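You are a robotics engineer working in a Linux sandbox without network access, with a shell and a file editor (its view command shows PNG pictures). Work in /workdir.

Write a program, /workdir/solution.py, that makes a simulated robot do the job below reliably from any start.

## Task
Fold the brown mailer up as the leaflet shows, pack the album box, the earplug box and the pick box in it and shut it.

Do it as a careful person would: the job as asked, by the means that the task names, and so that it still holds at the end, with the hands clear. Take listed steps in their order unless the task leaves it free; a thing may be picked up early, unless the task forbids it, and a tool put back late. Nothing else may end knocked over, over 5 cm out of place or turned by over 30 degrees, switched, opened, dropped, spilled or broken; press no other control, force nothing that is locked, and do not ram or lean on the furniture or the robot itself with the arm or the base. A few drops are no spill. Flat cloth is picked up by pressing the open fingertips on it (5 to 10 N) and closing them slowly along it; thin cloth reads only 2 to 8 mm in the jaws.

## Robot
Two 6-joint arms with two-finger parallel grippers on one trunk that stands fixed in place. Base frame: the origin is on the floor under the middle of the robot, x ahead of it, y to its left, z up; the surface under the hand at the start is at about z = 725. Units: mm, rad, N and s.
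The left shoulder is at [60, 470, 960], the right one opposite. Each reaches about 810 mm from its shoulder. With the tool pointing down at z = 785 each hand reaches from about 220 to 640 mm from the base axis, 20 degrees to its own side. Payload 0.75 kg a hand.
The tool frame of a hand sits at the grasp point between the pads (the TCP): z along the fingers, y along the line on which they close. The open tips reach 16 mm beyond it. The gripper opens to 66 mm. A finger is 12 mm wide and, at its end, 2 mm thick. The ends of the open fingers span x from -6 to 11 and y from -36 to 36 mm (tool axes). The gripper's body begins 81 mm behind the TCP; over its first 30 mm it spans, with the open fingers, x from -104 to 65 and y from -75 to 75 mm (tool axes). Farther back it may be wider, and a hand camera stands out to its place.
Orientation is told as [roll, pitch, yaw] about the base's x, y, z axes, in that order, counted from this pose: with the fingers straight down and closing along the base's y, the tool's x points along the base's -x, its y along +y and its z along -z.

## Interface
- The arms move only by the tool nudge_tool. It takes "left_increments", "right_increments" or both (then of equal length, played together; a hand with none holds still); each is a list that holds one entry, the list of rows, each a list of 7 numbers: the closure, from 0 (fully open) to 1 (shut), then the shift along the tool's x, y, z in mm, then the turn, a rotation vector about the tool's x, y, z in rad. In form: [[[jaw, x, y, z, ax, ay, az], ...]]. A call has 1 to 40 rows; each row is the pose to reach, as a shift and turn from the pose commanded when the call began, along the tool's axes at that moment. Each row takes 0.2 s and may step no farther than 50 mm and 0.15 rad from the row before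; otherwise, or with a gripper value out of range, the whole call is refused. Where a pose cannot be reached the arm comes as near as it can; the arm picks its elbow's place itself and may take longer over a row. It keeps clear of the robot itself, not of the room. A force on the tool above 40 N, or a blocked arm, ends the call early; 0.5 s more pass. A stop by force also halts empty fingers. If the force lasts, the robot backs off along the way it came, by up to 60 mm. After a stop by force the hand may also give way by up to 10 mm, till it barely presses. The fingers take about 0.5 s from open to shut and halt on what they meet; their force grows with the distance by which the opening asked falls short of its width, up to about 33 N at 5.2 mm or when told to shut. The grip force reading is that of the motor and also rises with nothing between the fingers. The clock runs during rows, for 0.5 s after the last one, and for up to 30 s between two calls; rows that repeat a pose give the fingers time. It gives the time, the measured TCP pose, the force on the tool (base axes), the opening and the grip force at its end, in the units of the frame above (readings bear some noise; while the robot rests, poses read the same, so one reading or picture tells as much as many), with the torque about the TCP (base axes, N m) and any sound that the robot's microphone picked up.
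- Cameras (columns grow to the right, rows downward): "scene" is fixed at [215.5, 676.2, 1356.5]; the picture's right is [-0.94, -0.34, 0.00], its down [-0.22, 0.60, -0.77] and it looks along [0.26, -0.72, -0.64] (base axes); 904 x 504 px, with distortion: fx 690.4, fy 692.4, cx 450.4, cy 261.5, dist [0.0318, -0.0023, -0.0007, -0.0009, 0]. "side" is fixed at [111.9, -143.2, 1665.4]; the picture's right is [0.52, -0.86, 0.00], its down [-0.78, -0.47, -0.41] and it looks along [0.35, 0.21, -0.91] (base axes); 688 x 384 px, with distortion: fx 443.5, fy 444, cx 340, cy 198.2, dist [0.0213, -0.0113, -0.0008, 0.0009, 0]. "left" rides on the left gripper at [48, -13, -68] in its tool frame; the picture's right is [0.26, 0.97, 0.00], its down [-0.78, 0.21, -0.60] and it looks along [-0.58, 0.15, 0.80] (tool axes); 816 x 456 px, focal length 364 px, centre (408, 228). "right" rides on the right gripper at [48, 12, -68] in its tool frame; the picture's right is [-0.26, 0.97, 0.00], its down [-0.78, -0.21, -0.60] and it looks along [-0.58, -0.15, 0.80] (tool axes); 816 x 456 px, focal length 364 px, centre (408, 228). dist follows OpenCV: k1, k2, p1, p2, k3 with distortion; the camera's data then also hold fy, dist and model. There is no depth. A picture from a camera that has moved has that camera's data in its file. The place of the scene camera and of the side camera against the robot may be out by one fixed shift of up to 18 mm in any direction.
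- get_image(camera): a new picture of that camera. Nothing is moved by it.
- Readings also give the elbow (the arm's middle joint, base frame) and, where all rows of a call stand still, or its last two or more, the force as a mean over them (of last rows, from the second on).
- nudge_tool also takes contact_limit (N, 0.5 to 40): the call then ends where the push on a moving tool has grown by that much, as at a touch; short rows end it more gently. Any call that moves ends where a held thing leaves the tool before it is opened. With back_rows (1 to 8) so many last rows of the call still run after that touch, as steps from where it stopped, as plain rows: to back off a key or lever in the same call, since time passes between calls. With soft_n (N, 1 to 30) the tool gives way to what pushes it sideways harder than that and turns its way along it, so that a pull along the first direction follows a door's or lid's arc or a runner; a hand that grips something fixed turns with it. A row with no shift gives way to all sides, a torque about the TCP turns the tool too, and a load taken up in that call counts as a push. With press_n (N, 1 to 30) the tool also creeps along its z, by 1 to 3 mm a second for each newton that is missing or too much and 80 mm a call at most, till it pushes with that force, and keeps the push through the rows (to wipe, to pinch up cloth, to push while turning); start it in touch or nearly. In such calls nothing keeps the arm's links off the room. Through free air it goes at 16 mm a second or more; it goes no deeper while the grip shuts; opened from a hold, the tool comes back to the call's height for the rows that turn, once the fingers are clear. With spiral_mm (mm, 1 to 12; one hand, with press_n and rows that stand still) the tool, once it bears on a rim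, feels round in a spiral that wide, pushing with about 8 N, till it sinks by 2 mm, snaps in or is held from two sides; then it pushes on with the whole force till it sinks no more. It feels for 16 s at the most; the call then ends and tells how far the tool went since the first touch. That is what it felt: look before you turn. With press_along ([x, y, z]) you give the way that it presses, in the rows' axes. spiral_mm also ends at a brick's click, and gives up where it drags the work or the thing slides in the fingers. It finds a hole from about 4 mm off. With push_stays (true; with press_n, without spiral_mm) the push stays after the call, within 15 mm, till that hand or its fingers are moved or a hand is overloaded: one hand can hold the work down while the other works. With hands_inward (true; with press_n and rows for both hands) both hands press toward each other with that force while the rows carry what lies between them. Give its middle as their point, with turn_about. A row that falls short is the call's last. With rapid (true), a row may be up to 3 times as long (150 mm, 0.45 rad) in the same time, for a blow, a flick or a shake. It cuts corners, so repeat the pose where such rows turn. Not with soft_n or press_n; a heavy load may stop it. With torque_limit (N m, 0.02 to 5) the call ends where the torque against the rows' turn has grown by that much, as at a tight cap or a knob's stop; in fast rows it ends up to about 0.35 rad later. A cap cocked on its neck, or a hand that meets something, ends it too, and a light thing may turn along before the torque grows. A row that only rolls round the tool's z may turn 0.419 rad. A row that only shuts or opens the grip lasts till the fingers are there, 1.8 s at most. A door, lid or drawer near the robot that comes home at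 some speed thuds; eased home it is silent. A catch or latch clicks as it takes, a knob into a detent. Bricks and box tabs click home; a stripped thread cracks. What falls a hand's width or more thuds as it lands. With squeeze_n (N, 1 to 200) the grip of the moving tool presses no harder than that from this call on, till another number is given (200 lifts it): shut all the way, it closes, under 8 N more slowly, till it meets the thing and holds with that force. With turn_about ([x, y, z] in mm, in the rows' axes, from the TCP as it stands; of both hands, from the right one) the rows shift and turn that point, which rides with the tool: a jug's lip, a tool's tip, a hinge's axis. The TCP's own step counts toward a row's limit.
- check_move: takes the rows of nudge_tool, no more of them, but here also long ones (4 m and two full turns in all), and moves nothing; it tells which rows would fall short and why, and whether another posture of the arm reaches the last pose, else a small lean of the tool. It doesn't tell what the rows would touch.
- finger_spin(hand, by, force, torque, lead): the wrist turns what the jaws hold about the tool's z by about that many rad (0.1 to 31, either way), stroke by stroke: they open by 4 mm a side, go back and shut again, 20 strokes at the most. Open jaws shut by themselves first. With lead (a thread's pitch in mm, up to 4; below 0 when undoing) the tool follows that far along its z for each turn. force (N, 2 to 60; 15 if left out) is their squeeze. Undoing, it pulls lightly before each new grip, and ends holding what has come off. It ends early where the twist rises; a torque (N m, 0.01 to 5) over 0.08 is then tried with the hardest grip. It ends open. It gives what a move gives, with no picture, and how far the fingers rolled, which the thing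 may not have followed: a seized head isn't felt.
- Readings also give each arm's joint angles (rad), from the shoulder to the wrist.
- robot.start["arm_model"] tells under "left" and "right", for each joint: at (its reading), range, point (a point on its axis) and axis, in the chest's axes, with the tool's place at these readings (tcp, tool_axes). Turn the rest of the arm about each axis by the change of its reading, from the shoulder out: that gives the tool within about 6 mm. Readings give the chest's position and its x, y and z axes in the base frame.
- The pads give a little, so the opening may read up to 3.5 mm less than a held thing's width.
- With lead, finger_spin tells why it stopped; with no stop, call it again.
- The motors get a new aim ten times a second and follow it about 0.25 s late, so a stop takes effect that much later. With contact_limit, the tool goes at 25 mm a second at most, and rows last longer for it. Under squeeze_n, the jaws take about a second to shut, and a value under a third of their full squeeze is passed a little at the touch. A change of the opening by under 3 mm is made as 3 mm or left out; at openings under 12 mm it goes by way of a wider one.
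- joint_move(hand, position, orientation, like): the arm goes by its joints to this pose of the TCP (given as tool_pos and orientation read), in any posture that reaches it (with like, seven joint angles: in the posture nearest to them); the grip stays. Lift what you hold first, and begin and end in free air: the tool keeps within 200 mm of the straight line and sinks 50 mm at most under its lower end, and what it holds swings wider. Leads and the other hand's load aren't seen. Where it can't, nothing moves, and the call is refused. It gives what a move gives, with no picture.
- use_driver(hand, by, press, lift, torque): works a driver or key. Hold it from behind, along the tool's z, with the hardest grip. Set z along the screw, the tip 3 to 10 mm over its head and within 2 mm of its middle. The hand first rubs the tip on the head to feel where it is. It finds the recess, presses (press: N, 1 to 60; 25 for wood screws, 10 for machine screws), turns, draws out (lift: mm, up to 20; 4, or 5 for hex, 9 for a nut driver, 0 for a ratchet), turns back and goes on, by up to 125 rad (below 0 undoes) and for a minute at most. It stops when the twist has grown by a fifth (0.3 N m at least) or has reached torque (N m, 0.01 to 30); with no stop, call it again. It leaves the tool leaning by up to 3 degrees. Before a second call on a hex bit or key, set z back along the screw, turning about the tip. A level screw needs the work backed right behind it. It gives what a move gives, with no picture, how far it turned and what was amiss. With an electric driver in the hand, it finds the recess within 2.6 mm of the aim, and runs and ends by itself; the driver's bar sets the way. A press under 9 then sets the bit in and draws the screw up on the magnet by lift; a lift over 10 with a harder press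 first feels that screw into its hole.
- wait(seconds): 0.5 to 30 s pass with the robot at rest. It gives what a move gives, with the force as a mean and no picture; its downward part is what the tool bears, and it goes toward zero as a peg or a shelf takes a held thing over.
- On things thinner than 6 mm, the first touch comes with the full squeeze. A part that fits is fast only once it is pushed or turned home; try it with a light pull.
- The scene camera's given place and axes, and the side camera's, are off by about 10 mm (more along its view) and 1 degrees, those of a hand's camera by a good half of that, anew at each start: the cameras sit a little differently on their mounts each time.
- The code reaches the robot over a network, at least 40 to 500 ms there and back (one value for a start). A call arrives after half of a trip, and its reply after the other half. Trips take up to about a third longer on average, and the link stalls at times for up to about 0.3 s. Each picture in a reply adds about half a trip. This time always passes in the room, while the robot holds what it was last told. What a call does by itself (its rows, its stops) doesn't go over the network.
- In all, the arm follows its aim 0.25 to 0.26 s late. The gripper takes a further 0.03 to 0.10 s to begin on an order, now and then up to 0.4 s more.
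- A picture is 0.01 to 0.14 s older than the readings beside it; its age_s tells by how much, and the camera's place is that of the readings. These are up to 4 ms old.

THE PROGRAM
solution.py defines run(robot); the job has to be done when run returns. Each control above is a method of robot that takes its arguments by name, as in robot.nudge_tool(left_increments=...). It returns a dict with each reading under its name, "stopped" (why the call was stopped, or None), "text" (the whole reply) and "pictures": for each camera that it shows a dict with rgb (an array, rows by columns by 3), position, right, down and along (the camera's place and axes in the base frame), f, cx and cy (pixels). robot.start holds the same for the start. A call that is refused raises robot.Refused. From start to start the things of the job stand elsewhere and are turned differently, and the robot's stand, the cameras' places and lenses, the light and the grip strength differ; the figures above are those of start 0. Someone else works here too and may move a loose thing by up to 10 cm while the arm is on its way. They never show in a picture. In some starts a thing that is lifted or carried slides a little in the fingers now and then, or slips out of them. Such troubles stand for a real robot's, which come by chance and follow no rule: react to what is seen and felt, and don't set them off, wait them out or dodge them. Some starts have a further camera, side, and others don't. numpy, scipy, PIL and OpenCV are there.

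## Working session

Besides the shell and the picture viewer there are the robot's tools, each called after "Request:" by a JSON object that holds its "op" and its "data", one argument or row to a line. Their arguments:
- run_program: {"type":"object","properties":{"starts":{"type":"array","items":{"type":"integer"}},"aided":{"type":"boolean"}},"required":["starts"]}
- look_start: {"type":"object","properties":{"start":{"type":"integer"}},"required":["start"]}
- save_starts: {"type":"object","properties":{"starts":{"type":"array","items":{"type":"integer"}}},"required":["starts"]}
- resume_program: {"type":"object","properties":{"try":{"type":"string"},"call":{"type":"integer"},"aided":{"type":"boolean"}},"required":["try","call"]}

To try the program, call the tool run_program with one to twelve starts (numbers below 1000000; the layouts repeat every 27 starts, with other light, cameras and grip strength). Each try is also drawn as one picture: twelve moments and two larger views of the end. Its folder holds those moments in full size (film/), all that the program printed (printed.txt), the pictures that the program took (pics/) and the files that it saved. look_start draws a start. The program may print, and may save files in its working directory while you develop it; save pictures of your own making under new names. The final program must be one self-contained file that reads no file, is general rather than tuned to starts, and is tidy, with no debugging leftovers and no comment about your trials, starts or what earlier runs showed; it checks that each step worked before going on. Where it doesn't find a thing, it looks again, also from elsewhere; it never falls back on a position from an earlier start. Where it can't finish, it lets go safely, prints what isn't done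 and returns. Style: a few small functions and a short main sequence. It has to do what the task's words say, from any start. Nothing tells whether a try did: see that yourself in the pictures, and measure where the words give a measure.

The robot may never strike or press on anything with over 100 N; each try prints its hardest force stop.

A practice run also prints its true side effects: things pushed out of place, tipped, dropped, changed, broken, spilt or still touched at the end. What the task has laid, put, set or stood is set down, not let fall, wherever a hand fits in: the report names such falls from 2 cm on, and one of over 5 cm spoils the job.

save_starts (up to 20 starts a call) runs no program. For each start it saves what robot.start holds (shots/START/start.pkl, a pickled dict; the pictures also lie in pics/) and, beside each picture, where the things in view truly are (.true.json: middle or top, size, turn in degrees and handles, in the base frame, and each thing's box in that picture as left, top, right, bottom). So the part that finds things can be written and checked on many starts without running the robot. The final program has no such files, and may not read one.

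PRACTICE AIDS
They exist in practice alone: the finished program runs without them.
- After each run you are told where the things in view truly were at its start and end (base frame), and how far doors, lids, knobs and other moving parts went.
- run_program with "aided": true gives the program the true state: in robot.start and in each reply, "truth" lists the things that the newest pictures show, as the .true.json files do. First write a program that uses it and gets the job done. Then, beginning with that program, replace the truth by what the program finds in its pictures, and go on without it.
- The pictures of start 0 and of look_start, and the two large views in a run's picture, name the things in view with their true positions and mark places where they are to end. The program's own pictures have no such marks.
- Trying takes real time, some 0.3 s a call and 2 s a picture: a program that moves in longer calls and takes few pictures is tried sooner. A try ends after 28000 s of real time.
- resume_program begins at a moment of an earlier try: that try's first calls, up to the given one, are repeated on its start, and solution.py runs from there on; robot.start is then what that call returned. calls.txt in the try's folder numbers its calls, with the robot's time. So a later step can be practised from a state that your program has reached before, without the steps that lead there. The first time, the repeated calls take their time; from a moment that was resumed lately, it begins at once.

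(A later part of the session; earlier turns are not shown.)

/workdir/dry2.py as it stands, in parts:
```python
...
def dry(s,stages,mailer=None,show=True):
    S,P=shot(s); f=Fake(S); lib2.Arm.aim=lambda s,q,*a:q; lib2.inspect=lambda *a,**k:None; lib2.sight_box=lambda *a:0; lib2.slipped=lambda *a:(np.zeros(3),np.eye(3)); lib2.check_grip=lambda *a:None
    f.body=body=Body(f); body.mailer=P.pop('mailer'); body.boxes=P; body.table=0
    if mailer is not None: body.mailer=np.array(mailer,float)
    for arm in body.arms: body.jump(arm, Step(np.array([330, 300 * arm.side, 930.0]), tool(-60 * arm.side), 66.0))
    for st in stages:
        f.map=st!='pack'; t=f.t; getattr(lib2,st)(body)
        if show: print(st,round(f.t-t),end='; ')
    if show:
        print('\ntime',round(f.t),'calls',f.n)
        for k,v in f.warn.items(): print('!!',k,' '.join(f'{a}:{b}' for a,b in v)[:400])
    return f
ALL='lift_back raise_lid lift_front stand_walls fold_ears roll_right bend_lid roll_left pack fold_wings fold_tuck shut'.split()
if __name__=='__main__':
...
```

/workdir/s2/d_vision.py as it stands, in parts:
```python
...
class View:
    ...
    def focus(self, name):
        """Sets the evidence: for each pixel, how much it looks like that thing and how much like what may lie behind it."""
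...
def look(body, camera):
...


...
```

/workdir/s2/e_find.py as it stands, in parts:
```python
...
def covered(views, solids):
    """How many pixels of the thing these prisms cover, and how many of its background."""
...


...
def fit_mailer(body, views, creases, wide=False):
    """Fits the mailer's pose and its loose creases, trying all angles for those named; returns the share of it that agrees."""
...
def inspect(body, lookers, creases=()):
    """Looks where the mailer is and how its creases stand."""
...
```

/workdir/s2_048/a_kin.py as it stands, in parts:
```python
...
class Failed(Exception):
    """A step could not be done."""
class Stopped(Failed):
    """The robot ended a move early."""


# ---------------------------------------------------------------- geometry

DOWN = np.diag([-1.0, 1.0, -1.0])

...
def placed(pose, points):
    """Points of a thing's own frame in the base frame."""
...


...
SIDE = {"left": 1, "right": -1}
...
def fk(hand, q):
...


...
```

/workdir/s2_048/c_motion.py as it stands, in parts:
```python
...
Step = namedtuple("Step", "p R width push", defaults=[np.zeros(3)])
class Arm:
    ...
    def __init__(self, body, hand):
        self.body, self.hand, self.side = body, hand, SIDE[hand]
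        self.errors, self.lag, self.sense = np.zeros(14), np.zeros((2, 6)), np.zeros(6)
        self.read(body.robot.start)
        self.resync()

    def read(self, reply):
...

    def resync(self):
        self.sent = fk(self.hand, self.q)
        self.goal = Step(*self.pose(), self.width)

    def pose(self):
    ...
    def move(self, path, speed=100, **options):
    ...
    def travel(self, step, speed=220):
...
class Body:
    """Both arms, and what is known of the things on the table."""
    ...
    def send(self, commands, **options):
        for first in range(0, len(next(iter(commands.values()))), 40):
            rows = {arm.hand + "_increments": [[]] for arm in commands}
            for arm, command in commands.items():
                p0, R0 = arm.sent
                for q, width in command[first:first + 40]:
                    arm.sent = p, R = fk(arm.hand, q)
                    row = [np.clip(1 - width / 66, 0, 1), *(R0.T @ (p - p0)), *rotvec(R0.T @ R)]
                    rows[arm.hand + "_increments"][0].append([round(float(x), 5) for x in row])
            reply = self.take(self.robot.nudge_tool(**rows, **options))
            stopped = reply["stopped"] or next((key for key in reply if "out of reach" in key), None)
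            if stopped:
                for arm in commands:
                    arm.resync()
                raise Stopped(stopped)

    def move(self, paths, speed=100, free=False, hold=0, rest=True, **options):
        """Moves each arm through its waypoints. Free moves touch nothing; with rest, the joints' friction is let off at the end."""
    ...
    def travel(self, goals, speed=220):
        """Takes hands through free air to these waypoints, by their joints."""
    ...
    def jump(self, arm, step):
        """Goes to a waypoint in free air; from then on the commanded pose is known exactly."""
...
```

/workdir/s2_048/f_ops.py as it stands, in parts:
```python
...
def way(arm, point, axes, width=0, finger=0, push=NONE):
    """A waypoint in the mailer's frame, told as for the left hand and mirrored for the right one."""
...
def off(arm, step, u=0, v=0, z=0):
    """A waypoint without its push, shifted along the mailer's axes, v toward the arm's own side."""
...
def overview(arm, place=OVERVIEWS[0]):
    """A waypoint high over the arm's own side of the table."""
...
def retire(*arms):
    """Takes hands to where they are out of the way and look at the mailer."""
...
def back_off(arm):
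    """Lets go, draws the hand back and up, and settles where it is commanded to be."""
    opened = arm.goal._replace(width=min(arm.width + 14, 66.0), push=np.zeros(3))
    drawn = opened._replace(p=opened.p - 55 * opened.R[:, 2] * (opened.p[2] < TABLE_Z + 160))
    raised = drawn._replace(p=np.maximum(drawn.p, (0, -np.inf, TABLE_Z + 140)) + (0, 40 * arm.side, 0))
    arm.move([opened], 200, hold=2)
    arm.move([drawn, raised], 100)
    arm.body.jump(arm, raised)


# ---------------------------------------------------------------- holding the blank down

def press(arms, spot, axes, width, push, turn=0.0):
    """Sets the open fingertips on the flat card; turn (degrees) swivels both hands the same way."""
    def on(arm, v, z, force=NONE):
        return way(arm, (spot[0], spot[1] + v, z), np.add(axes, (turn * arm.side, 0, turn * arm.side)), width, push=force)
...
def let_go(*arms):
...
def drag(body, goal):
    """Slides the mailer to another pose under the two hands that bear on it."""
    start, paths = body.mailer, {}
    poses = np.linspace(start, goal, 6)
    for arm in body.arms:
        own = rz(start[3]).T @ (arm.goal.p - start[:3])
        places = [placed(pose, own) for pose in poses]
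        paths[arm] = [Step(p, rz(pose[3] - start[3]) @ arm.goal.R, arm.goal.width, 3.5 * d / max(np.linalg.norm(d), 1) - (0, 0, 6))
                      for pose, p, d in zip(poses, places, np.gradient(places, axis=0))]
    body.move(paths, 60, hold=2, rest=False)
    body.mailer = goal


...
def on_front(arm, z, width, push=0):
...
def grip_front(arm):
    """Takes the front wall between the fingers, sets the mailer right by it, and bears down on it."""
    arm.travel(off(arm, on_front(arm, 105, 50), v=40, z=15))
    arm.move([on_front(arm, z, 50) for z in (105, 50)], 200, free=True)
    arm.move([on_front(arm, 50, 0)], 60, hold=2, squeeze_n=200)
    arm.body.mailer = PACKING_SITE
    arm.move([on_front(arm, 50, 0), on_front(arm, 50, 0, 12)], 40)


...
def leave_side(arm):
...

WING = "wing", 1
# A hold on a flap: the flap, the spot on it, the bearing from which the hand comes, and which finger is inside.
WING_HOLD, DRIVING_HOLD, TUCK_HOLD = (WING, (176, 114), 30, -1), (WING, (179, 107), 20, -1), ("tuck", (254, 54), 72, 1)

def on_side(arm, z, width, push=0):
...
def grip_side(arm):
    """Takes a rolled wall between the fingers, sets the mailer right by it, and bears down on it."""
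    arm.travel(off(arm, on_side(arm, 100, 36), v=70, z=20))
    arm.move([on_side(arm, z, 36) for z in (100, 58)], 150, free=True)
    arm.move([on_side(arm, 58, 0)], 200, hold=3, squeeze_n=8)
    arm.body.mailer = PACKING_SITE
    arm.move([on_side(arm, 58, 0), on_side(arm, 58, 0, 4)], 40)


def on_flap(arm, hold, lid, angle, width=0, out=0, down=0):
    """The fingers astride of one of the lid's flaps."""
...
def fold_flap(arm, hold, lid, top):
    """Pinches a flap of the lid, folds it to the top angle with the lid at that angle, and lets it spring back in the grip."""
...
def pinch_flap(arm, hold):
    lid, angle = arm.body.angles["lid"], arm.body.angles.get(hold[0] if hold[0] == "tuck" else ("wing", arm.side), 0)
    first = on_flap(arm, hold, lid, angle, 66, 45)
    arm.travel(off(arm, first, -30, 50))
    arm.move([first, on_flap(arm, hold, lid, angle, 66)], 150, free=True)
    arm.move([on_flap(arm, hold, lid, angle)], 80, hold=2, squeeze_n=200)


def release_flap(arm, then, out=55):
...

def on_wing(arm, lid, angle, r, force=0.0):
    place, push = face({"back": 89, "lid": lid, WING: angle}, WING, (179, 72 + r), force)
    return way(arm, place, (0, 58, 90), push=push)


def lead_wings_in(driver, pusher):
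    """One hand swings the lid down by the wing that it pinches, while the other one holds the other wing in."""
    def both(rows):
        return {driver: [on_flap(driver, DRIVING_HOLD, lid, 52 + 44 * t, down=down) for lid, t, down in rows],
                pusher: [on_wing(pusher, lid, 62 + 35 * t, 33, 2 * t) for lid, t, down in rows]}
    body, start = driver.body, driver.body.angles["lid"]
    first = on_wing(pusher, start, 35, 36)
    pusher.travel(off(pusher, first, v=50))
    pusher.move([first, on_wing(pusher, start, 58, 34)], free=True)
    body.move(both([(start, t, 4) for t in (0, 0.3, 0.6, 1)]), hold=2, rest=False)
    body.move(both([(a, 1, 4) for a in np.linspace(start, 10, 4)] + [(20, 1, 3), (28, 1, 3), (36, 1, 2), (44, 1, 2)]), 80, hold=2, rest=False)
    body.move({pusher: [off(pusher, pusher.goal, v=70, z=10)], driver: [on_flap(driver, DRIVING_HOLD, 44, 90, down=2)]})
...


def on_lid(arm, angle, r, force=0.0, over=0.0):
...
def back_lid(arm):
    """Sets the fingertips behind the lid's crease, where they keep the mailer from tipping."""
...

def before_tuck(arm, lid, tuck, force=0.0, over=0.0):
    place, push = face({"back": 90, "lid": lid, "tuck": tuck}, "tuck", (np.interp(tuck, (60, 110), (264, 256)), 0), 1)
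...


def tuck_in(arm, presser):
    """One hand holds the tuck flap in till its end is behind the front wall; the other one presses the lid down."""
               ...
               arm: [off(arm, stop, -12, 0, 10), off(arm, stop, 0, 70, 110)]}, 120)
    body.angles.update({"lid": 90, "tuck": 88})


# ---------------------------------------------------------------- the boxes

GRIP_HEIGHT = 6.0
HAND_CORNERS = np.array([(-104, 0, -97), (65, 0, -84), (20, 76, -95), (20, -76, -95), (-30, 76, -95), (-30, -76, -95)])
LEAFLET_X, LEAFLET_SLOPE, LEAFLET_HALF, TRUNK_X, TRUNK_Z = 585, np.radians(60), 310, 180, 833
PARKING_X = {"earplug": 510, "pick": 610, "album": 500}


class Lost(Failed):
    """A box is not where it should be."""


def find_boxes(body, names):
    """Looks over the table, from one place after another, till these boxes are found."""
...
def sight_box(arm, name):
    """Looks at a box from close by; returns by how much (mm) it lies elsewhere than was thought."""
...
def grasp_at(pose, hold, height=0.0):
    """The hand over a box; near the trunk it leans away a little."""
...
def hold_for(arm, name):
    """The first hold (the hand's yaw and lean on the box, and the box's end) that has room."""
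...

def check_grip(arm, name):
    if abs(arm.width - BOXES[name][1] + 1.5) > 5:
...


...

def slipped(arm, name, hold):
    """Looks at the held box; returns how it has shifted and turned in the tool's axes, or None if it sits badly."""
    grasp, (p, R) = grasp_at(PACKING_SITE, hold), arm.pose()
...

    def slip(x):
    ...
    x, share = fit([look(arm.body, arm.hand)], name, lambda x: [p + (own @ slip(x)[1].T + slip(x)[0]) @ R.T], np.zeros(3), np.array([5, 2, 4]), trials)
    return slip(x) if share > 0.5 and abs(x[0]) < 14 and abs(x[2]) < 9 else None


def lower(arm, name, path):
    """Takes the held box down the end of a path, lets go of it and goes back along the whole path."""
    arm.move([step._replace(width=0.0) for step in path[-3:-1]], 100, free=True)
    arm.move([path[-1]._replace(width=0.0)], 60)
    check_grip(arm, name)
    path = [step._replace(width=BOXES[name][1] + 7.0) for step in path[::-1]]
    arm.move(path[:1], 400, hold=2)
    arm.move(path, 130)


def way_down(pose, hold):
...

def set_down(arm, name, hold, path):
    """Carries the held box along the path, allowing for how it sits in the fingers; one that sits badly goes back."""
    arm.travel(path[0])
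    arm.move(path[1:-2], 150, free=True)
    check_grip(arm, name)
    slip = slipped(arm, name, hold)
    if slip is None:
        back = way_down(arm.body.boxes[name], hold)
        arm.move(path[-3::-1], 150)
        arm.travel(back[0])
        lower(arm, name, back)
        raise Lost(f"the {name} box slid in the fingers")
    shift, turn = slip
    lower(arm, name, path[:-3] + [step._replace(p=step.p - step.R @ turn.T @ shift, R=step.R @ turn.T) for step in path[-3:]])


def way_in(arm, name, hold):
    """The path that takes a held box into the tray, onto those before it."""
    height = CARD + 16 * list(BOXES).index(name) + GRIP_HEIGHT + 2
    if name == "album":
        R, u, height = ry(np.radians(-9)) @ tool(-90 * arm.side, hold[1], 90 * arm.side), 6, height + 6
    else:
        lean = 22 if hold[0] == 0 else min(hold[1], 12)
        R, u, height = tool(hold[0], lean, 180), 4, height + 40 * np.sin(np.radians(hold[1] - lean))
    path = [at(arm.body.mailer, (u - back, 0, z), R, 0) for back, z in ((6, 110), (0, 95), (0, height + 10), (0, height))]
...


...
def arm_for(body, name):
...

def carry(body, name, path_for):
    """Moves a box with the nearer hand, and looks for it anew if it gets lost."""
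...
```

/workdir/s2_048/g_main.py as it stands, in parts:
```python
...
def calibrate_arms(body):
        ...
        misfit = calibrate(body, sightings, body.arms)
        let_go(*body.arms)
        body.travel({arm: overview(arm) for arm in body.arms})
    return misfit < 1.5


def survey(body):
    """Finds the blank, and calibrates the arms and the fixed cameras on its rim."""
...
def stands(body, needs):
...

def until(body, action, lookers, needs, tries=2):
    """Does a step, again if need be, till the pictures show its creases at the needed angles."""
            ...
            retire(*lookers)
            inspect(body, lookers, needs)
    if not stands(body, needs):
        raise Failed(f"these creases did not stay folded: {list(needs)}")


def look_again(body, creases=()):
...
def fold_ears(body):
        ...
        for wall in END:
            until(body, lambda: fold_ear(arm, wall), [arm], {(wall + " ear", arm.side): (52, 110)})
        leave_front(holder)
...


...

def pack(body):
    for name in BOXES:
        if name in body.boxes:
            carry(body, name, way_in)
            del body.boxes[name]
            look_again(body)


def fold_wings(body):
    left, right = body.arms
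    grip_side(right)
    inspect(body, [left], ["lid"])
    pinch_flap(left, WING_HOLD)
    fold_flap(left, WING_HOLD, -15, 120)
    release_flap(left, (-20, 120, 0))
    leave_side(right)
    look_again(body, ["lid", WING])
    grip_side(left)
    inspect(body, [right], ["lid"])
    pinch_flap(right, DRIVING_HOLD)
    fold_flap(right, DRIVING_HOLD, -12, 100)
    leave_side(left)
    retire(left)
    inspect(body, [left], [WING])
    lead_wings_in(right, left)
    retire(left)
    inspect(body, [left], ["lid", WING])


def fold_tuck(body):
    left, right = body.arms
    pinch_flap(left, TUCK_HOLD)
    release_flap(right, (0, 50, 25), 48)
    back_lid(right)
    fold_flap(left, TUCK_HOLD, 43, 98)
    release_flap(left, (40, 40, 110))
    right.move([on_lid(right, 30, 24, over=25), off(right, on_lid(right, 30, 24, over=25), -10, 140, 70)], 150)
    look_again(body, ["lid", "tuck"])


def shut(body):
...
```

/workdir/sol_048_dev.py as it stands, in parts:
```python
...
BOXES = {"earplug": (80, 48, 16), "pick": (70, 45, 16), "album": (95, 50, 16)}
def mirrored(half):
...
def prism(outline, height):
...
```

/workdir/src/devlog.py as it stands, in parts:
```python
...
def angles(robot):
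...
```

```bash
cd /workdir; python3 - <<'E'
def sub(p,pairs):
    s=open(p).read()
    for a,b in pairs:
        assert s.count(a)==1,(p,a,s.count(a))
        s=s.replace(a,b)
    open(p,'w').write(s)
def between(p,a,b,new):
    s=open(p).read(); i=s.index(a); j=s.index(b,i) if b else len(s); open(p,'w').write(s[:i]+new+s[j:])

sub('s2/c_motion.py',[('''        self.read(body.robot.start)
        self.resync()
''','''        self.read(body.robot.start)
        self.resync(self.width)
'''),('''    def resync(self):
        self.sent = fk(self.hand, self.q)
        self.goal = Step(*self.pose(), self.width)
''','''    def resync(self, width):
        self.sent, self.goal = fk(self.hand, self.q), Step(*self.pose(), width)
'''),('arm.resync()','arm.resync(arm.goal.width)')])

F='s2/f_ops.py'
sub(F,[('''    arm.move([on_front(arm, 50, 0)], 60, hold=2, squeeze_n=200)
''','''    arm.move([on_front(arm, 50, 0)], 60, hold=2, squeeze_n=200)
    check_grip(arm, "front wall", 1, 6)
'''),('''    arm.move([on_side(arm, 58, 0)], 200, hold=3, squeeze_n=8)
''','''    arm.move([on_side(arm, 58, 0)], 200, hold=3, squeeze_n=14)
    check_grip(arm, "side wall", 6, 13)
'''),('''    arm.move([on_flap(arm, hold, lid, angle)], 80, hold=2, squeeze_n=200)
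''','''    arm.move([on_flap(arm, hold, lid, angle)], 80, hold=2, squeeze_n=200)
    check_grip(arm, "lid's flap", 1, 6)
'''),('''    arm.body.jump(arm, raised)

''','''    arm.body.jump(arm, raised)


def check_grip(arm, thing, least, most):
    if not least < arm.width < most:
        raise Lost(f"the {thing} is not in the {arm.hand} hand")

'''),('''class Lost(Failed):
    """A box is not where it should be."""


''',''),
('''    body, start = driver.body, driver.body.angles["lid"]
    first = on_wing(pusher, start, 35, 36)
''','''    body, lid = driver.body, driver.body.angles["lid"]
    start = min(lid, 8)
    first = on_wing(pusher, start, 35, 36)
    driver.move([on_flap(driver, DRIVING_HOLD, a, body.angles["wing", driver.side], down=3) for a in np.linspace(lid, start, 5)], 80)
'''),('(36, 1, 2), (44, 1, 2)]), 80, hold=2, rest=False)','(38, 1, 2), (48, 1, 2)]), 80, hold=4, rest=False)'),
('''def on_wing(arm''','''def bend_wing(arm):
    pinch_flap(arm, WING_HOLD)
    fold_flap(arm, WING_HOLD, -15, 120)
    release_flap(arm, (-20, 120, 0))


def on_wing(arm'''),
('''    body.angles.update({"lid": 90, "tuck": 88})

''','''    body.angles.update({"lid": 90, "tuck": 88})


def press_top(arm, u, v, force):
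    """Presses the shut fingertips on the top of the mailer."""
    def over(z, push=0):
        return way(arm, (u, v, z), (-90, 0, 0), push=(0, 0, -push))
    arm.travel(off(arm, over(140), v=40))
    arm.move([over(125), over(85)], 150)
    arm.move([over(74), over(73, force)], 40, hold=4)
    arm.move([over(74), over(125), off(arm, over(150), v=100)], 150)

''')])
sub('s2/a_kin.py',[('''    """The robot ended a move early."""
''','''    """The robot ended a move early."""


class Lost(Failed):
    """A thing is not where it should be."""
''')])
between(F,'def check_grip(arm, name):','def slipped(','''def box_in_hand(arm, name):
    return abs(arm.width - BOXES[name][1] + 1.5) < 5


def check_box(arm, name):
    if not box_in_hand(arm, name):
        raise Lost(f"the {name} box is not in the {arm.hand} hand")


def hover(arm, name, height):
    """Brings the open hand to that height over a box, looks at it from there, and returns the hold."""
    boxes = arm.body.boxes
    for _ in range(3):
        hold = hold_for(arm, name)
        arm.travel(grasp_at(boxes[name], hold, 90))
        arm.move([grasp_at(boxes[name], hold, height)], 150, free=True)
        if sight_box(arm, name) < 12:
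            return hold
        arm.move([off(arm, arm.goal, z=90 - height)], 150)
    raise Lost(f"the {name} box does not lie still")


def pick_up(arm, name, hold):
    arm.move([grasp_at(arm.body.boxes[name], hold, z) for z in (20, 0)], 120, free=True)
    arm.move([arm.goal._replace(width=0.0)], 200, hold=3, squeeze_n=15)
    arm.move([off(arm, arm.goal, z=45)], 150)
    check_box(arm, name)


''')
between(F,'def set_down(','def way_in(','''def set_down(arm, name, hold, path):
    """Carries the held box along the path, allowing for how it sits in the fingers."""
    arm.travel(path[0])
    arm.move(path[1:-2], 150, free=True)
    check_box(arm, name)
    shift, turn = slipped(arm, name, hold)
    lower(arm, name, path[:-3] + [step._replace(p=step.p - step.R @ turn.T @ shift, R=step.R @ turn.T) for step in path[-3:]])


def transfer(arm, name, hold, path):
    """Takes a box to the end of a path; if that fails with the box still in the hand, it goes back to where it lay."""
    back = way_down(arm.body.boxes[name], hold)
    pick_up(arm, name, hold)
    try:
        set_down(arm, name, hold, path)
    except Failed:
        if box_in_hand(arm, name):
            arm.move([off(arm, arm.goal, z=max(path[0].p[2] - arm.goal.p[2], 0)), path[0]], 150)
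            arm.travel(back[0])
            lower(arm, name, back)
        raise


''')
sub(F,[('''how it has shifted and turned in the tool's axes, or None if it sits badly."""''','''how it has shifted and turned in the tool's axes."""'''),
('''    return slip(x) if share > 0.5 and abs(x[0]) < 14 and abs(x[2]) < 9 else None
''','''    if share < 0.5 or abs(x[0]) > 14 or abs(x[2]) > 9:
        raise Lost(f"the {name} box slid in the fingers")
    return slip(x)
'''),('''    arm.move([path[-1]._replace(width=0.0)], 60)
    check_grip(arm, name)
''','''    arm.move([path[-1]._replace(width=0.0)], 60)
    check_box(arm, name)
''')])
between(F,'def carry(',None,'''def in_tray(body, name):
    """Whether the hands' cameras see a box through the tray's mouth."""
    retire(*body.arms)
    views = [look(body, arm.hand) for arm in body.arms]
    for view in views:
        view.focus(name)
    return covered(views, [placed(body.mailer, MOUTH)])[0] > 1000


def carry(body, name, path_for):
    """Moves a box with the nearer hand, and looks for it anew if it gets lost."""
    for height in (32, 32, 50, 24, 40):
        arm = arm_for(body, name)
        body.travel({arm: overview(arm) for arm in body.arms})
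        try:
            hold = hover(arm, name, height)
            return transfer(arm, name, hold, path_for(arm, name, hold))
        except (Lost, Stopped) as problem:
            print("Trying again:", problem)
            for arm in body.arms:
                back_off(arm)
            if body.fast and in_tray(body, name):
                return
            find_boxes(body, [name])
    raise Failed(f"the {name} box could not be moved")
''')
sub(F,[('PARKING_X = {','MOUTH = prism(mirrored([(-47, 74), (47, 74)]), 1) + (0, 0, 71)\nPARKING_X = {')])

G='s2/g_main.py'
sub(G,[('''        let_go(*body.arms)
        body.travel({arm: overview(arm) for arm in body.arms})
    return misfit < 1.5
''','''        let_go(*body.arms)
    retire(*body.arms)
    share, pose, _ = fit_mailer(body, [look(body, arm.hand) for arm in body.arms], ())
    body.travel({arm: overview(arm) for arm in body.arms})
    return misfit < 1.5 and share > 0.85 and np.linalg.norm((pose - body.mailer) * [1, 1, 0, 100]) < 4
'''),('(52, 110)})','(45, 130)})')])
between(G,'def pack(body)',None,'''def pack(body):
    for name in list(BOXES)[len(BOXES) - len(body.boxes):]:
        carry(body, name, way_in)
        if not in_tray(body, name):
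            find_boxes(body, [name])
            raise Failed(f"the {name} box is not in the mailer")
        del body.boxes[name]
        inspect(body, body.arms)


def fold_left_wing(body):
    left, right = body.arms
    grip_side(right)
    inspect(body, [left], ["lid"])
    until(body, lambda: bend_wing(left), [left], {WING: (50, 110)})
    leave_side(right)
    look_again(body, ["lid", WING])


def lead_wings(body):
    """Gets both of the lid's wings inside of the side walls; the right hand keeps hold of its wing."""
    left, right = body.arms
    if body.angles["lid"] < 0:
        grip_side(left)
        inspect(body, [right], ["lid"])
        pinch_flap(right, DRIVING_HOLD)
        fold_flap(right, DRIVING_HOLD, -12, 100)
        leave_side(left)
    else:
        pinch_flap(right, DRIVING_HOLD)
    retire(left)
    inspect(body, [left], [WING])
    until(body, lambda: lead_wings_in(right, left), [left], {"lid": (36, 60), **WINGS_IN})


def fold_tuck(body):
    left, right = body.arms
    pinch_flap(left, TUCK_HOLD)
    release_flap(right, (0, 50, 25), 48)
    back_lid(right)
    fold_flap(left, TUCK_HOLD, 43, 98)
    release_flap(left, (40, 40, 110))
    leave_lid(right)
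    needs = {"lid": (15, 48), "tuck": (30, 100), **WINGS_IN}
    look_again(body, needs)
    require(body, needs)


def shut(body):
    if body.angles["lid"] < 56:
        lead_wings(body)
        fold_tuck(body)
        tuck_in(*body.arms)
        look_again(body, ["lid"])
    until(body, lambda: press_top(body.left, -22, 0, 8), body.arms, {"lid": (78, 110)})


def press_seams(body):
    for arm in body.arms:
        press_top(arm, 0, 79, 12)
    look_again(body, ["lid"])
    require(body, {"lid": (78, 110)})


STAGES = [survey, clear_room, lift_back, raise_lid, lift_front, stand_walls, fold_ears, roll_right, bend_lid, roll_left,
          pack, fold_left_wing, shut, press_seams]


def attempt(body, stage):
    """Does a stage; after a mishap it gets both hands clear, looks at all that may have moved and begins the stage again."""
    for number in range(4):
        try:
            if number and body.mailer is not None and stage is not survey:
                look_again(body, [crease for crease in body.angles if crease not in body.fast])
            stage(body)
            return True
        except (Failed, body.robot.Refused, ValueError) as problem:
            print(f"{stage.__name__}: {problem}")
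            let_off(body)
    return False


def run(robot):
    body = Body(robot)
    for number, stage in enumerate(STAGES):
        if not attempt(body, stage):
            print("Not done:", ", ".join(left.__name__ for left in STAGES[number:]))
            return
    print("The mailer is folded, packed and shut.")
''')
sub(G,[('''def until(body''','''def require(body, needs):
    if not stands(body, needs):
        raise Failed(f"these creases did not stay folded: {list(needs)}")


def until(body'''),('''            inspect(body, lookers, needs)
    if not stands(body, needs):
        raise Failed(f"these creases did not stay folded: {list(needs)}")
''','''            inspect(body, lookers, needs)
    require(body, needs)
''')])
sub(F,[('''WING = "wing", 1
''','''WING = "wing", 1
WINGS_IN = {("wing", side): (72, 115) for side in SIDE.values()}
'''),('''def before_tuck(''','''def leave_lid(arm):
    clear = on_lid(arm, 30, 24, over=25)
    arm.move([clear, off(arm, clear, -10, 140, 70)], 150)


def before_tuck('''),
('''def check_grip(''','''def let_off(body):
    """Gets both hands clear after a mishap."""
    for arm in body.arms:
        try:
            back_off(arm)
        except (Stopped, body.robot.Refused) as problem:
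            print(f"The {arm.hand} hand did not get clear: {problem}")


def check_grip('''),('''            for arm in body.arms:
                back_off(arm)
            if body.fast''','''            let_off(body)
            if body.fast''')])
E
sed -n '/^def back_off/,/^def check_grip/p' s2/f_ops.py | head -5; sed -i "s/lib2.check_grip=lambda \*a:None/lib2.check_grip=lib2.check_box=lambda *a:None; lib2.in_tray=lambda *a:True/; s/pack fold_wings fold_tuck shut/pack fold_left_wing shut press_seams/" dry2.py; python3 dry2.py
```

```text
def back_off(arm):
    """Lets go, draws the hand back and up, and settles where it is commanded to be."""
    opened = arm.goal._replace(width=min(arm.width + 14, 66.0), push=np.zeros(3))
    drawn = opened._replace(p=opened.p - 55 * opened.R[:, 2] * (opened.p[2] < TABLE_Z + 160))
    raised = drawn._replace(p=np.maximum(drawn.p, (0, -np.inf, TABLE_Z + 140)) + (0, 40 * arm.side, 0))
lift_back 91; raise_lid 51; lift_front 81; stand_walls 69; fold_ears 123; roll_right 74; bend_lid 40; roll_left 74; pack 127; fold_left_wing 52; shut 149; press_seams 26; 
time 963 calls 281
!! hands lift_front/raise_wall#65:18 lift_front/raise_wall#67:19 roll_right/roll_side#137:20 roll_left/roll_side#172:20 shut/tuck_in#270:14
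!! left platform stand_walls/overfold#82:15 stand_walls/overfold#84:15 shut/tuck_in#269:11
!! right leaflet pack/hover#182:1 pack/pick_up#183:-15 pack/pick_up#184:0 pack/pick_up#185:9
!! left leaflet pack/pick_up#196:8
!! left travel-mailer pack/set_down#199:3
lift_back 91; 
time 97 calls 31
```

```bash
cd /workdir; ls; wc -l s2/*.py; cat build2.py
```

```text
S.pkl
S1.pkl
an1.py
an2.py
an3.py
build.py
build2.py
chroma.py
cnt.py
cs.py
d1.py
d2.py
d3.py
d4.py
design.py
dev.py
dry.py
dry2.py
ear.py
fit0.py
fit1.py
fit2.py
hist.py
km.py
lib2.py
low.npy
mont.py
path_clear.py
pen.py
pen2.py
pics
pr.py
re3.py
rect.py
rect2.py
rl.py
runs
s2
s2_048
s2_old
sat.py
scan.py
shape.py
shots
show.py
sol_048_dev.py
solution.py
src
st.py
start0
summ.py
t1.py
t2.py
t3.py
t4.py
t5.py
t6.py
t7.py
top.py
tr.py
vw.py
zc.py
  130 s2/a_kin.py
   65 s2/b_model.py
  157 s2/c_motion.py
  180 s2/d_vision.py
  164 s2/e_find.py
  708 s2/f_ops.py
  273 s2/g_main.py
  130 s2/z_dev.py
 1807 total
# build2.py [final] [aided] [until=stage] [from=run:stage]
import sys,pickle,glob,base64
A=dict((a.split('=')+[1])[:2] for a in sys.argv[1:])
src=''.join(open(f).read() for f in sorted(glob.glob('/workdir/s2/[a-y]_*.py')))
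if 'final' not in A:
    blob=stage=None
    if 'from' in A:
        run,stage=A['from'].split(':'); d=sorted(glob.glob(f'/workdir/runs/{run}*'))[0]; L=pickle.load(open(d+'/log.pkl','rb'))
        for i,(n,k,r) in enumerate(L):
            for tag,c in r.get('notes',[]):
                if tag=='checkpoint' and c['name']==stage and blob is None: blob=base64.b64encode(pickle.dumps(c['state'])).decode(); at=i
        last=int(open(d+'/calls.txt').read().split('\n')[-2].split()[0]); print('try',d.split('/')[-1],'call',last-(len(L)-1-at))
    src+=open('/workdir/s2/z_dev.py').read()+f'\n\nAIDED = {"aided" in A}\nUNTIL = {A.get("until")!r}\nBLOB = {blob!r}\nSTAGE = {stage!r}\n'
open('/workdir/solution.py','w').write(src); compile(src,'solution.py','exec')
```

```bash
cd /workdir; cat s2/a_kin.py s2/b_model.py s2/c_motion.py
```

```text
"""Folds a roll-end mailer with two arms, packs three small boxes in it and shuts it.

Lengths are in mm and forces in N. The mailer's frame has its origin under the middle of the base, with u toward the lid and
v to the left. A pose on the table is (x, y, z, turn about z).
"""
from collections import namedtuple

import cv2
import numpy as np
from scipy.ndimage import binary_fill_holes
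from scipy.optimize import least_squares
from scipy.spatial.transform import Rotation


class Failed(Exception):
    """A step could not be done."""


class Stopped(Failed):
    """The robot ended a move early."""


class Lost(Failed):
    """A thing is not where it should be."""


# ---------------------------------------------------------------- geometry

DOWN = np.diag([-1.0, 1.0, -1.0])


def rx(a):
    c, s = np.cos(a), np.sin(a)
    return np.array([[1, 0, 0], [0, c, -s], [0, s, c]])


def ry(a):
    c, s = np.cos(a), np.sin(a)
    return np.array([[c, 0, s], [0, 1, 0], [-s, 0, c]])


def rz(a):
    c, s = np.cos(a), np.sin(a)
    return np.array([[c, -s, 0], [s, c, 0], [0, 0, 1]])


def rotvec(R):
    return cv2.Rodrigues(np.ascontiguousarray(R, float))[0].ravel()


def rotmat(w):
    return cv2.Rodrigues(np.asarray(w, float))[0]


def tool(yaw=0.0, lean=0.0, toward=0.0):
    """Tool axes: turned by yaw, then leant so that the hand's body moves toward that bearing (all in degrees)."""
    yaw, lean, toward = np.radians([yaw, lean, toward])
    return rotmat(lean * np.array([-np.sin(toward), np.cos(toward), 0])) @ rz(yaw) @ DOWN


def placed(pose, points):
    """Points of a thing's own frame in the base frame."""
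    return np.asarray(points, float) @ rz(pose[3]).T + pose[:3]


# ---------------------------------------------------------------- kinematics

SIDE = {"left": 1, "right": -1}
UPPER_ARM, FOREARM, HAND, TIP = np.array([59.55, 0.0, 300.0]), 300.0, 199.7, 16.0
JOINT_RANGE = np.array([[-3.05, 3.05], [-1.81, 1.22], [0.035, 3.1], [-3.05, 3.05], [-1.83, 2.19], [-3.05, 3.05]])


def shoulder(hand):
    return np.array([60.0, 470.0 * SIDE[hand], 960.0])


def joints_of(reply, hand):
    q, s = reply[hand + "_joint angles"], -SIDE[hand]
    return np.array([s * q[0], q[1], q[3], s * q[4], q[5], s * q[6]])


def chain(hand, q):
    """The joints' axes, points on them, and the TCP's place and axes."""
    turret = rz(q[0])
    upper = turret @ ry(q[1])
    fore = upper @ ry(q[2])
    rolled = fore @ rz(q[3])
    R = rolled @ ry(q[4]) @ rz(q[5])
    start = shoulder(hand)
    elbow = start + upper @ UPPER_ARM
    wrist = elbow + FOREARM * fore[:, 2]
    axes = np.array([turret[:, 2], turret[:, 1], turret[:, 1], fore[:, 2], rolled[:, 1], R[:, 2]])
    return axes, np.array([start, start, elbow, wrist, wrist, wrist]), wrist + HAND * R[:, 2], R


def fk(hand, q):
    return chain(hand, q)[2:]


def ik(hand, p, R):
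    w = p - HAND * R[:, 2] - shoulder(hand)
    upper, lean = np.linalg.norm(UPPER_ARM), np.arctan2(UPPER_ARM[0], UPPER_ARM[2])
    bend = np.arccos(np.clip((w @ w - upper ** 2 - FOREARM ** 2) / (2 * upper * FOREARM), -1, 1))
    q0 = np.arctan2(w[1], w[0])
    q1 = np.arctan2(np.hypot(w[0], w[1]), w[2]) - np.arctan2(FOREARM * np.sin(bend), upper + FOREARM * np.cos(bend)) - lean
    q2 = bend + lean
    W = (rz(q0) @ ry(q1 + q2)).T @ R
    return np.array([q0, q1, q2, np.arctan2(W[1, 2], W[0, 2]), np.arccos(np.clip(W[2, 2], -1, 1)), np.arctan2(W[2, 1], -W[2, 0])])


def gravity_torque(hand, q):
    """The rough torque (N m) that the arm's own weight puts on each joint."""
    axes, points, _, R = chain(hand, q)
    links = [((points[1] + points[2]) / 2, 0.8, 2), ((points[2] + points[3]) / 2, 1.2, 4), (points[3] + R @ [-15, 0, 95], 0.85, 6)]
    torque = np.zeros(6)
    for centre, mass, n in links:
        lever = (centre - points[:n]) / 1000
        torque[:n] += 9.81 * mass * (axes[:n, 1] * lever[:, 0] - axes[:n, 0] * lever[:, 1])
    return torque


def joint_error(hand, q, errors):
    """What the joints' offsets and the links' sag add to the readings q."""
    error = errors[:6].copy()
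    error[1:3] += errors[6:8] * gravity_torque(hand, q)[1:3]
    return error


def true_pose(hand, q, errors):
    return fk(hand, q + joint_error(hand, q, errors))


# ---------------------------------------------------------------- the things

TABLE_Z, TABLE_HALF, CARD = 725.0, 375, 2.8
BOXES = {"earplug": (80, 48, 16), "pick": (70, 45, 16), "album": (95, 50, 16)}


def mirrored(half):
    return np.vstack([half, np.array(half)[::-1] * [1, -1]])


def panels():
    """For each panel: its parent, a point of its crease, the way that it lies from there, and its outline on the flat blank."""
    table = {
        "base": (None, (0, 0), (1, 0), mirrored([(-50.4, 83), (50.4, 83)])),
        "front": ("base", (-49, 0), (-1, 0), mirrored([(-119.5, 80), (-49, 80)])),
        "back": ("base", (49, 0), (1, 0), mirrored([(49, 80), (120, 80)])),
        "lid": ("back", (120, 0), (1, 0), mirrored([(120, 72), (214.4, 72)])),
        "tuck": ("lid", (214.4, 0), (1, 0), mirrored([(214.4, 67.4), (257, 67.4), (265.3, 65.8), (272.6, 61.1), (277.5, 53.9), (279.2, 45.3)]))}
    halves = [
        ("front ear", "front", 80, [(-117.5, 80), (-116.4, 99.5), (-102, 124.7), (-56, 124.7), (-52, 120.7), (-52, 80)]),
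        ("back ear", "back", 80, [(52, 80), (52, 120.7), (56, 124.7), (102, 124.7), (116.4, 99.5), (117.5, 80)]),
        ("wing", "lid", 72, [(122, 72), (127.5, 92.9), (133, 103), (140.9, 113.6), (150.6, 123.8), (162.7, 133.8), (186, 133.8), (207.4, 72)]),
        ("outer", "base", 83, [(-50.5, 83), (-50.5, 154.4), (50.5, 154.4), (50.5, 83)]),
        ("top", "outer", 154.4, [(-46.5, 154.4), (-46.5, 161), (46.5, 161), (46.5, 154.4)]),
        ("inner", "top", 161, [(-46.5, 161), (-43.4, 229.9), (43.4, 229.9), (46.5, 161)])]
    for side in SIDE.values():
        for name, parent, v, outline in halves:
            table[name, side] = (parent if parent in table else (parent, side), (0, v * side), (0, side), np.array(outline) * [1, side])
    return table


PANELS = panels()
OUTLINE = mirrored([(-119.5, 10), (-119.5, 80), (-117.5, 80), (-116.4, 99.5), (-102, 124.7), (-56, 124.7), (-52, 120.7), (-52, 87),
                    (-50.5, 87), (-50.5, 154.2), (-46.5, 154.2), (-43.4, 229.9), (-10, 229.9), (-8, 232.7), (8, 232.7), (10, 229.9),
                    (43.4, 229.9), (46.5, 154.2), (50.5, 154.2), (50.5, 87), (52, 87), (52, 120.7), (56, 124.7), (102, 124.7),
                    (116.4, 99.5), (117.5, 80), (119.5, 80), (122, 71.6), (124.3, 82.8), (127.5, 92.9), (133, 103), (140.9, 113.6),
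                    (150.6, 123.8), (162.7, 133.8), (186, 133.8), (207.4, 73.6), (213.7, 73.8), (214.8, 67.4), (257, 67.4),
                    (265.3, 65.8), (272.6, 61.1), (277.5, 53.9), (279.2, 45.3)])


def folded(angles, panel, points):
    """Where points of a panel of the flat blank get to when the creases have these angles (degrees)."""
    points = np.asarray(points, float)
    while panel != "base":
        parent, crease, direction, _ = PANELS[panel]
        if angles.get(panel):
            pivot = np.array([*crease, CARD / 2])
            points = (points - pivot) @ rotmat(np.radians(angles[panel]) * np.array([direction[1], -direction[0], 0])).T + pivot
        panel = parent
    return points


def face(angles, panel, point, force=0.0):
    """A point on a panel's outer face, and the push that folds the panel from there."""
    place, inside = folded(angles, panel, [(*point, 0), (*point, 1)])
    return place, force * (inside - place)


def prism(outline, height):
    return np.array([(*point, z) for z in (0, height) for point in outline], float)


SOLIDS = {panel: prism(outline, CARD) for panel, (_, _, _, outline) in PANELS.items()}


# ---------------------------------------------------------------- motion

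SAG = np.array([0, 2.25, 2.6, 15, 20, 0]) / 1000
FRICTION = np.array([4.5, 6.0, 10.5, 5.0, 5.0, 7.0]) / 1000
FRICTION_PER_LOAD = np.array([0, 0.85, 0, 0, 0, 0]) / 1000
STIFFNESS = np.array([55.0, 250.0, 220.0, 80.0, 80.0, 30.0])

# A waypoint: the place between the fingertips, the tool's axes, the opening, and the push of the fingertips.
Step = namedtuple("Step", "p R width push", defaults=[np.zeros(3)])


class Arm:
    """One arm, with a model of its errors and of its soft joints."""

    def __init__(self, body, hand):
        self.body, self.hand, self.side = body, hand, SIDE[hand]
        self.errors, self.lag, self.sense = np.zeros(14), np.zeros((2, 6)), np.zeros(6)
        self.read(body.robot.start)
        self.resync(self.width)

    def read(self, reply):
        self.q, self.width = joints_of(reply, self.hand), reply[self.hand + "_gripper_width"]

    def resync(self, width):
        self.sent, self.goal = fk(self.hand, self.q), Step(*self.pose(), width)

    def pose(self):
        p, R = true_pose(self.hand, self.q, self.errors)
        return p + TIP * R[:, 2], R

    def joints(self, step):
        """The joint readings at which the fingertips really are at this waypoint."""
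        q = ik(self.hand, step.p - TIP * step.R[:, 2], step.R)
        return q - joint_error(self.hand, q, self.errors)

    def step_at(self, q, width):
        p, R = true_pose(self.hand, q, self.errors)
        return Step(p + TIP * R[:, 2], R, width)

    def aim(self, q, sense, push):
        """The joint command that brings the soft joints to q, turning in that sense, with the fingertips pushing so."""
        load = gravity_torque(self.hand, q)
        axes, points, p, R = chain(self.hand, q)
        strain = np.cross(axes, (p + TIP * R[:, 2] - points) / 1000) @ push / STIFFNESS
        learnt = self.lag.mean(0) + sense * (self.lag[1] - self.lag[0]) / 2
        return q - SAG * load + sense * (FRICTION + FRICTION_PER_LOAD * abs(load)) + learnt + strain

    def commands(self, steps):
        """Joint commands and openings that follow these waypoints."""
        last, sense = (self.joints(self.goal), self.sense) if self.goal.push.any() else (self.q.copy(), np.zeros(6))
        out = []
        for step in steps:
            q = self.joints(step)
            turns = abs(q - last) > 0.0012
            sense, last = np.where(turns, np.sign(q - last), sense), np.where(turns, q, last)
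            out.append((self.aim(q, sense, step.push), step.width))
        self.sense, self.goal = sense, steps[-1]
        return out

    def learn(self):
        """Takes note of how far each joint stays behind after a move through free air."""
        miss = self.joints(self.goal) - self.q
        for j in np.flatnonzero(self.sense):
            self.lag[int(self.sense[j] > 0), j] += 0.3 * np.clip(miss[j], -0.006, 0.006)

    def ease(self, step):
        """How far, roughly in degrees, a waypoint is from the arm's limits and from a straight wrist."""
        q = self.joints(step)
        reach = np.linalg.norm(UPPER_ARM) + FOREARM - np.linalg.norm(step.p - (TIP + HAND) * step.R[:, 2] - shoulder(self.hand))
        return min(reach, np.degrees(min(q[4] - 0.1, *(q - JOINT_RANGE[:, 0]), *(JOINT_RANGE[:, 1] - q))))

    def move(self, path, speed=100, **options):
        self.body.move({self: path}, speed, **options)

    def travel(self, step, speed=220):
        self.body.travel({self: step}, speed)


def blend(a, b, t):
    return Step(a.p + t * (b.p - a.p), a.R @ rotmat(t * rotvec(a.R.T @ b.R)), a.width + t * (b.width - a.width), a.push + t * (b.push - a.push))


def span(a, b):
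    return max(np.linalg.norm(b.p - a.p), 330 * np.linalg.norm(rotvec(a.R.T @ b.R)), abs(b.width - a.width) / 2, np.linalg.norm(b.push - a.push), 0.01)


def timed(paths, speed):
    """Cuts paths with equally many waypoints into rows that are played together, easing in and out."""
    spans = np.max([[span(a, b) for a, b in zip(path, path[1:])] for path in paths], axis=0)
    marks = np.r_[0, np.cumsum(spans)]
    stride, done, stops = speed / 5, 0.0, []
    while done < marks[-1]:
        done += min(stride, max(0.6 * (marks[-1] - done), 2.0), max(1.5 * done, 0.5 * stride))
        stops.append(done)
    parts = np.interp(stops, marks, np.arange(len(marks)))
    index = np.minimum(parts.astype(int), len(spans) - 1)
    return [[blend(path[i], path[i + 1], part - i) for part, i in zip(parts, index)] for path in paths]


class Body:
    """Both arms, and what is known of the things on the table."""

    def __init__(self, robot):
        self.robot, self.heard = robot, ""
        self.left, self.right = self.arms = [Arm(self, hand) for hand in SIDE]
        self.mailer, self.angles, self.fast, self.boxes, self.table = None, {}, set(), {}, None
        self.cameras = {name: None for name in robot.start["pictures"] if name not in SIDE}

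    def take(self, reply):
        for arm in self.arms:
            arm.read(reply)
        self.heard = reply.get("heard") or ""
        return reply

    def send(self, commands, **options):
        for first in range(0, len(next(iter(commands.values()))), 40):
            rows = {arm.hand + "_increments": [[]] for arm in commands}
            for arm, command in commands.items():
                p0, R0 = arm.sent
                for q, width in command[first:first + 40]:
                    arm.sent = p, R = fk(arm.hand, q)
                    row = [np.clip(1 - width / 66, 0, 1), *(R0.T @ (p - p0)), *rotvec(R0.T @ R)]
                    rows[arm.hand + "_increments"][0].append([round(float(x), 5) for x in row])
            reply = self.take(self.robot.nudge_tool(**rows, **options))
            stopped = reply["stopped"] or next((key for key in reply if "out of reach" in key), None)
            if stopped:
                for arm in commands:
                    arm.resync(arm.goal.width)
                raise Stopped(stopped)

    def move(self, paths, speed=100, free=False, hold=0, rest=True, **options):
        """Moves each arm through its waypoints. Free moves touch nothing; with rest, the joints' friction is let off at the end."""
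        count = max(map(len, paths.values()))
        rows = timed([[arm.goal, *path, *path[-1:] * (count - len(path))] for arm, path in paths.items()], speed)
        commands = {}
        for arm, steps in zip(paths, rows):
            commands[arm] = arm.commands(steps + steps[-1:] * (1 + hold))
            if rest:
                commands[arm].append((arm.aim(arm.joints(arm.goal), arm.sense / 2, arm.goal.push), arm.goal.width))
        self.send(commands, **options)
        if free:
            for arm in paths:
                arm.learn()

    def travel(self, goals, speed=220):
        """Takes hands through free air to these waypoints, by their joints."""
        paths = {arm: [arm.step_at(q, goal.width) for q in np.linspace(arm.joints(arm.goal), arm.joints(goal), 13)[1:-1]] + [goal]
                 for arm, goal in goals.items()}
        self.move(paths, speed, free=True)

    def jump(self, arm, step):
        """Goes to a waypoint in free air; from then on the commanded pose is known exactly."""
        arm.sent, arm.goal = fk(arm.hand, arm.aim(arm.joints(step), 0, step.push)), step
        angles = Rotation.from_matrix(arm.sent[1] @ DOWN).as_euler("xyz")
        self.take(self.robot.joint_move(hand=arm.hand, position=arm.sent[0].tolist(), orientation=angles.tolist()))
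```

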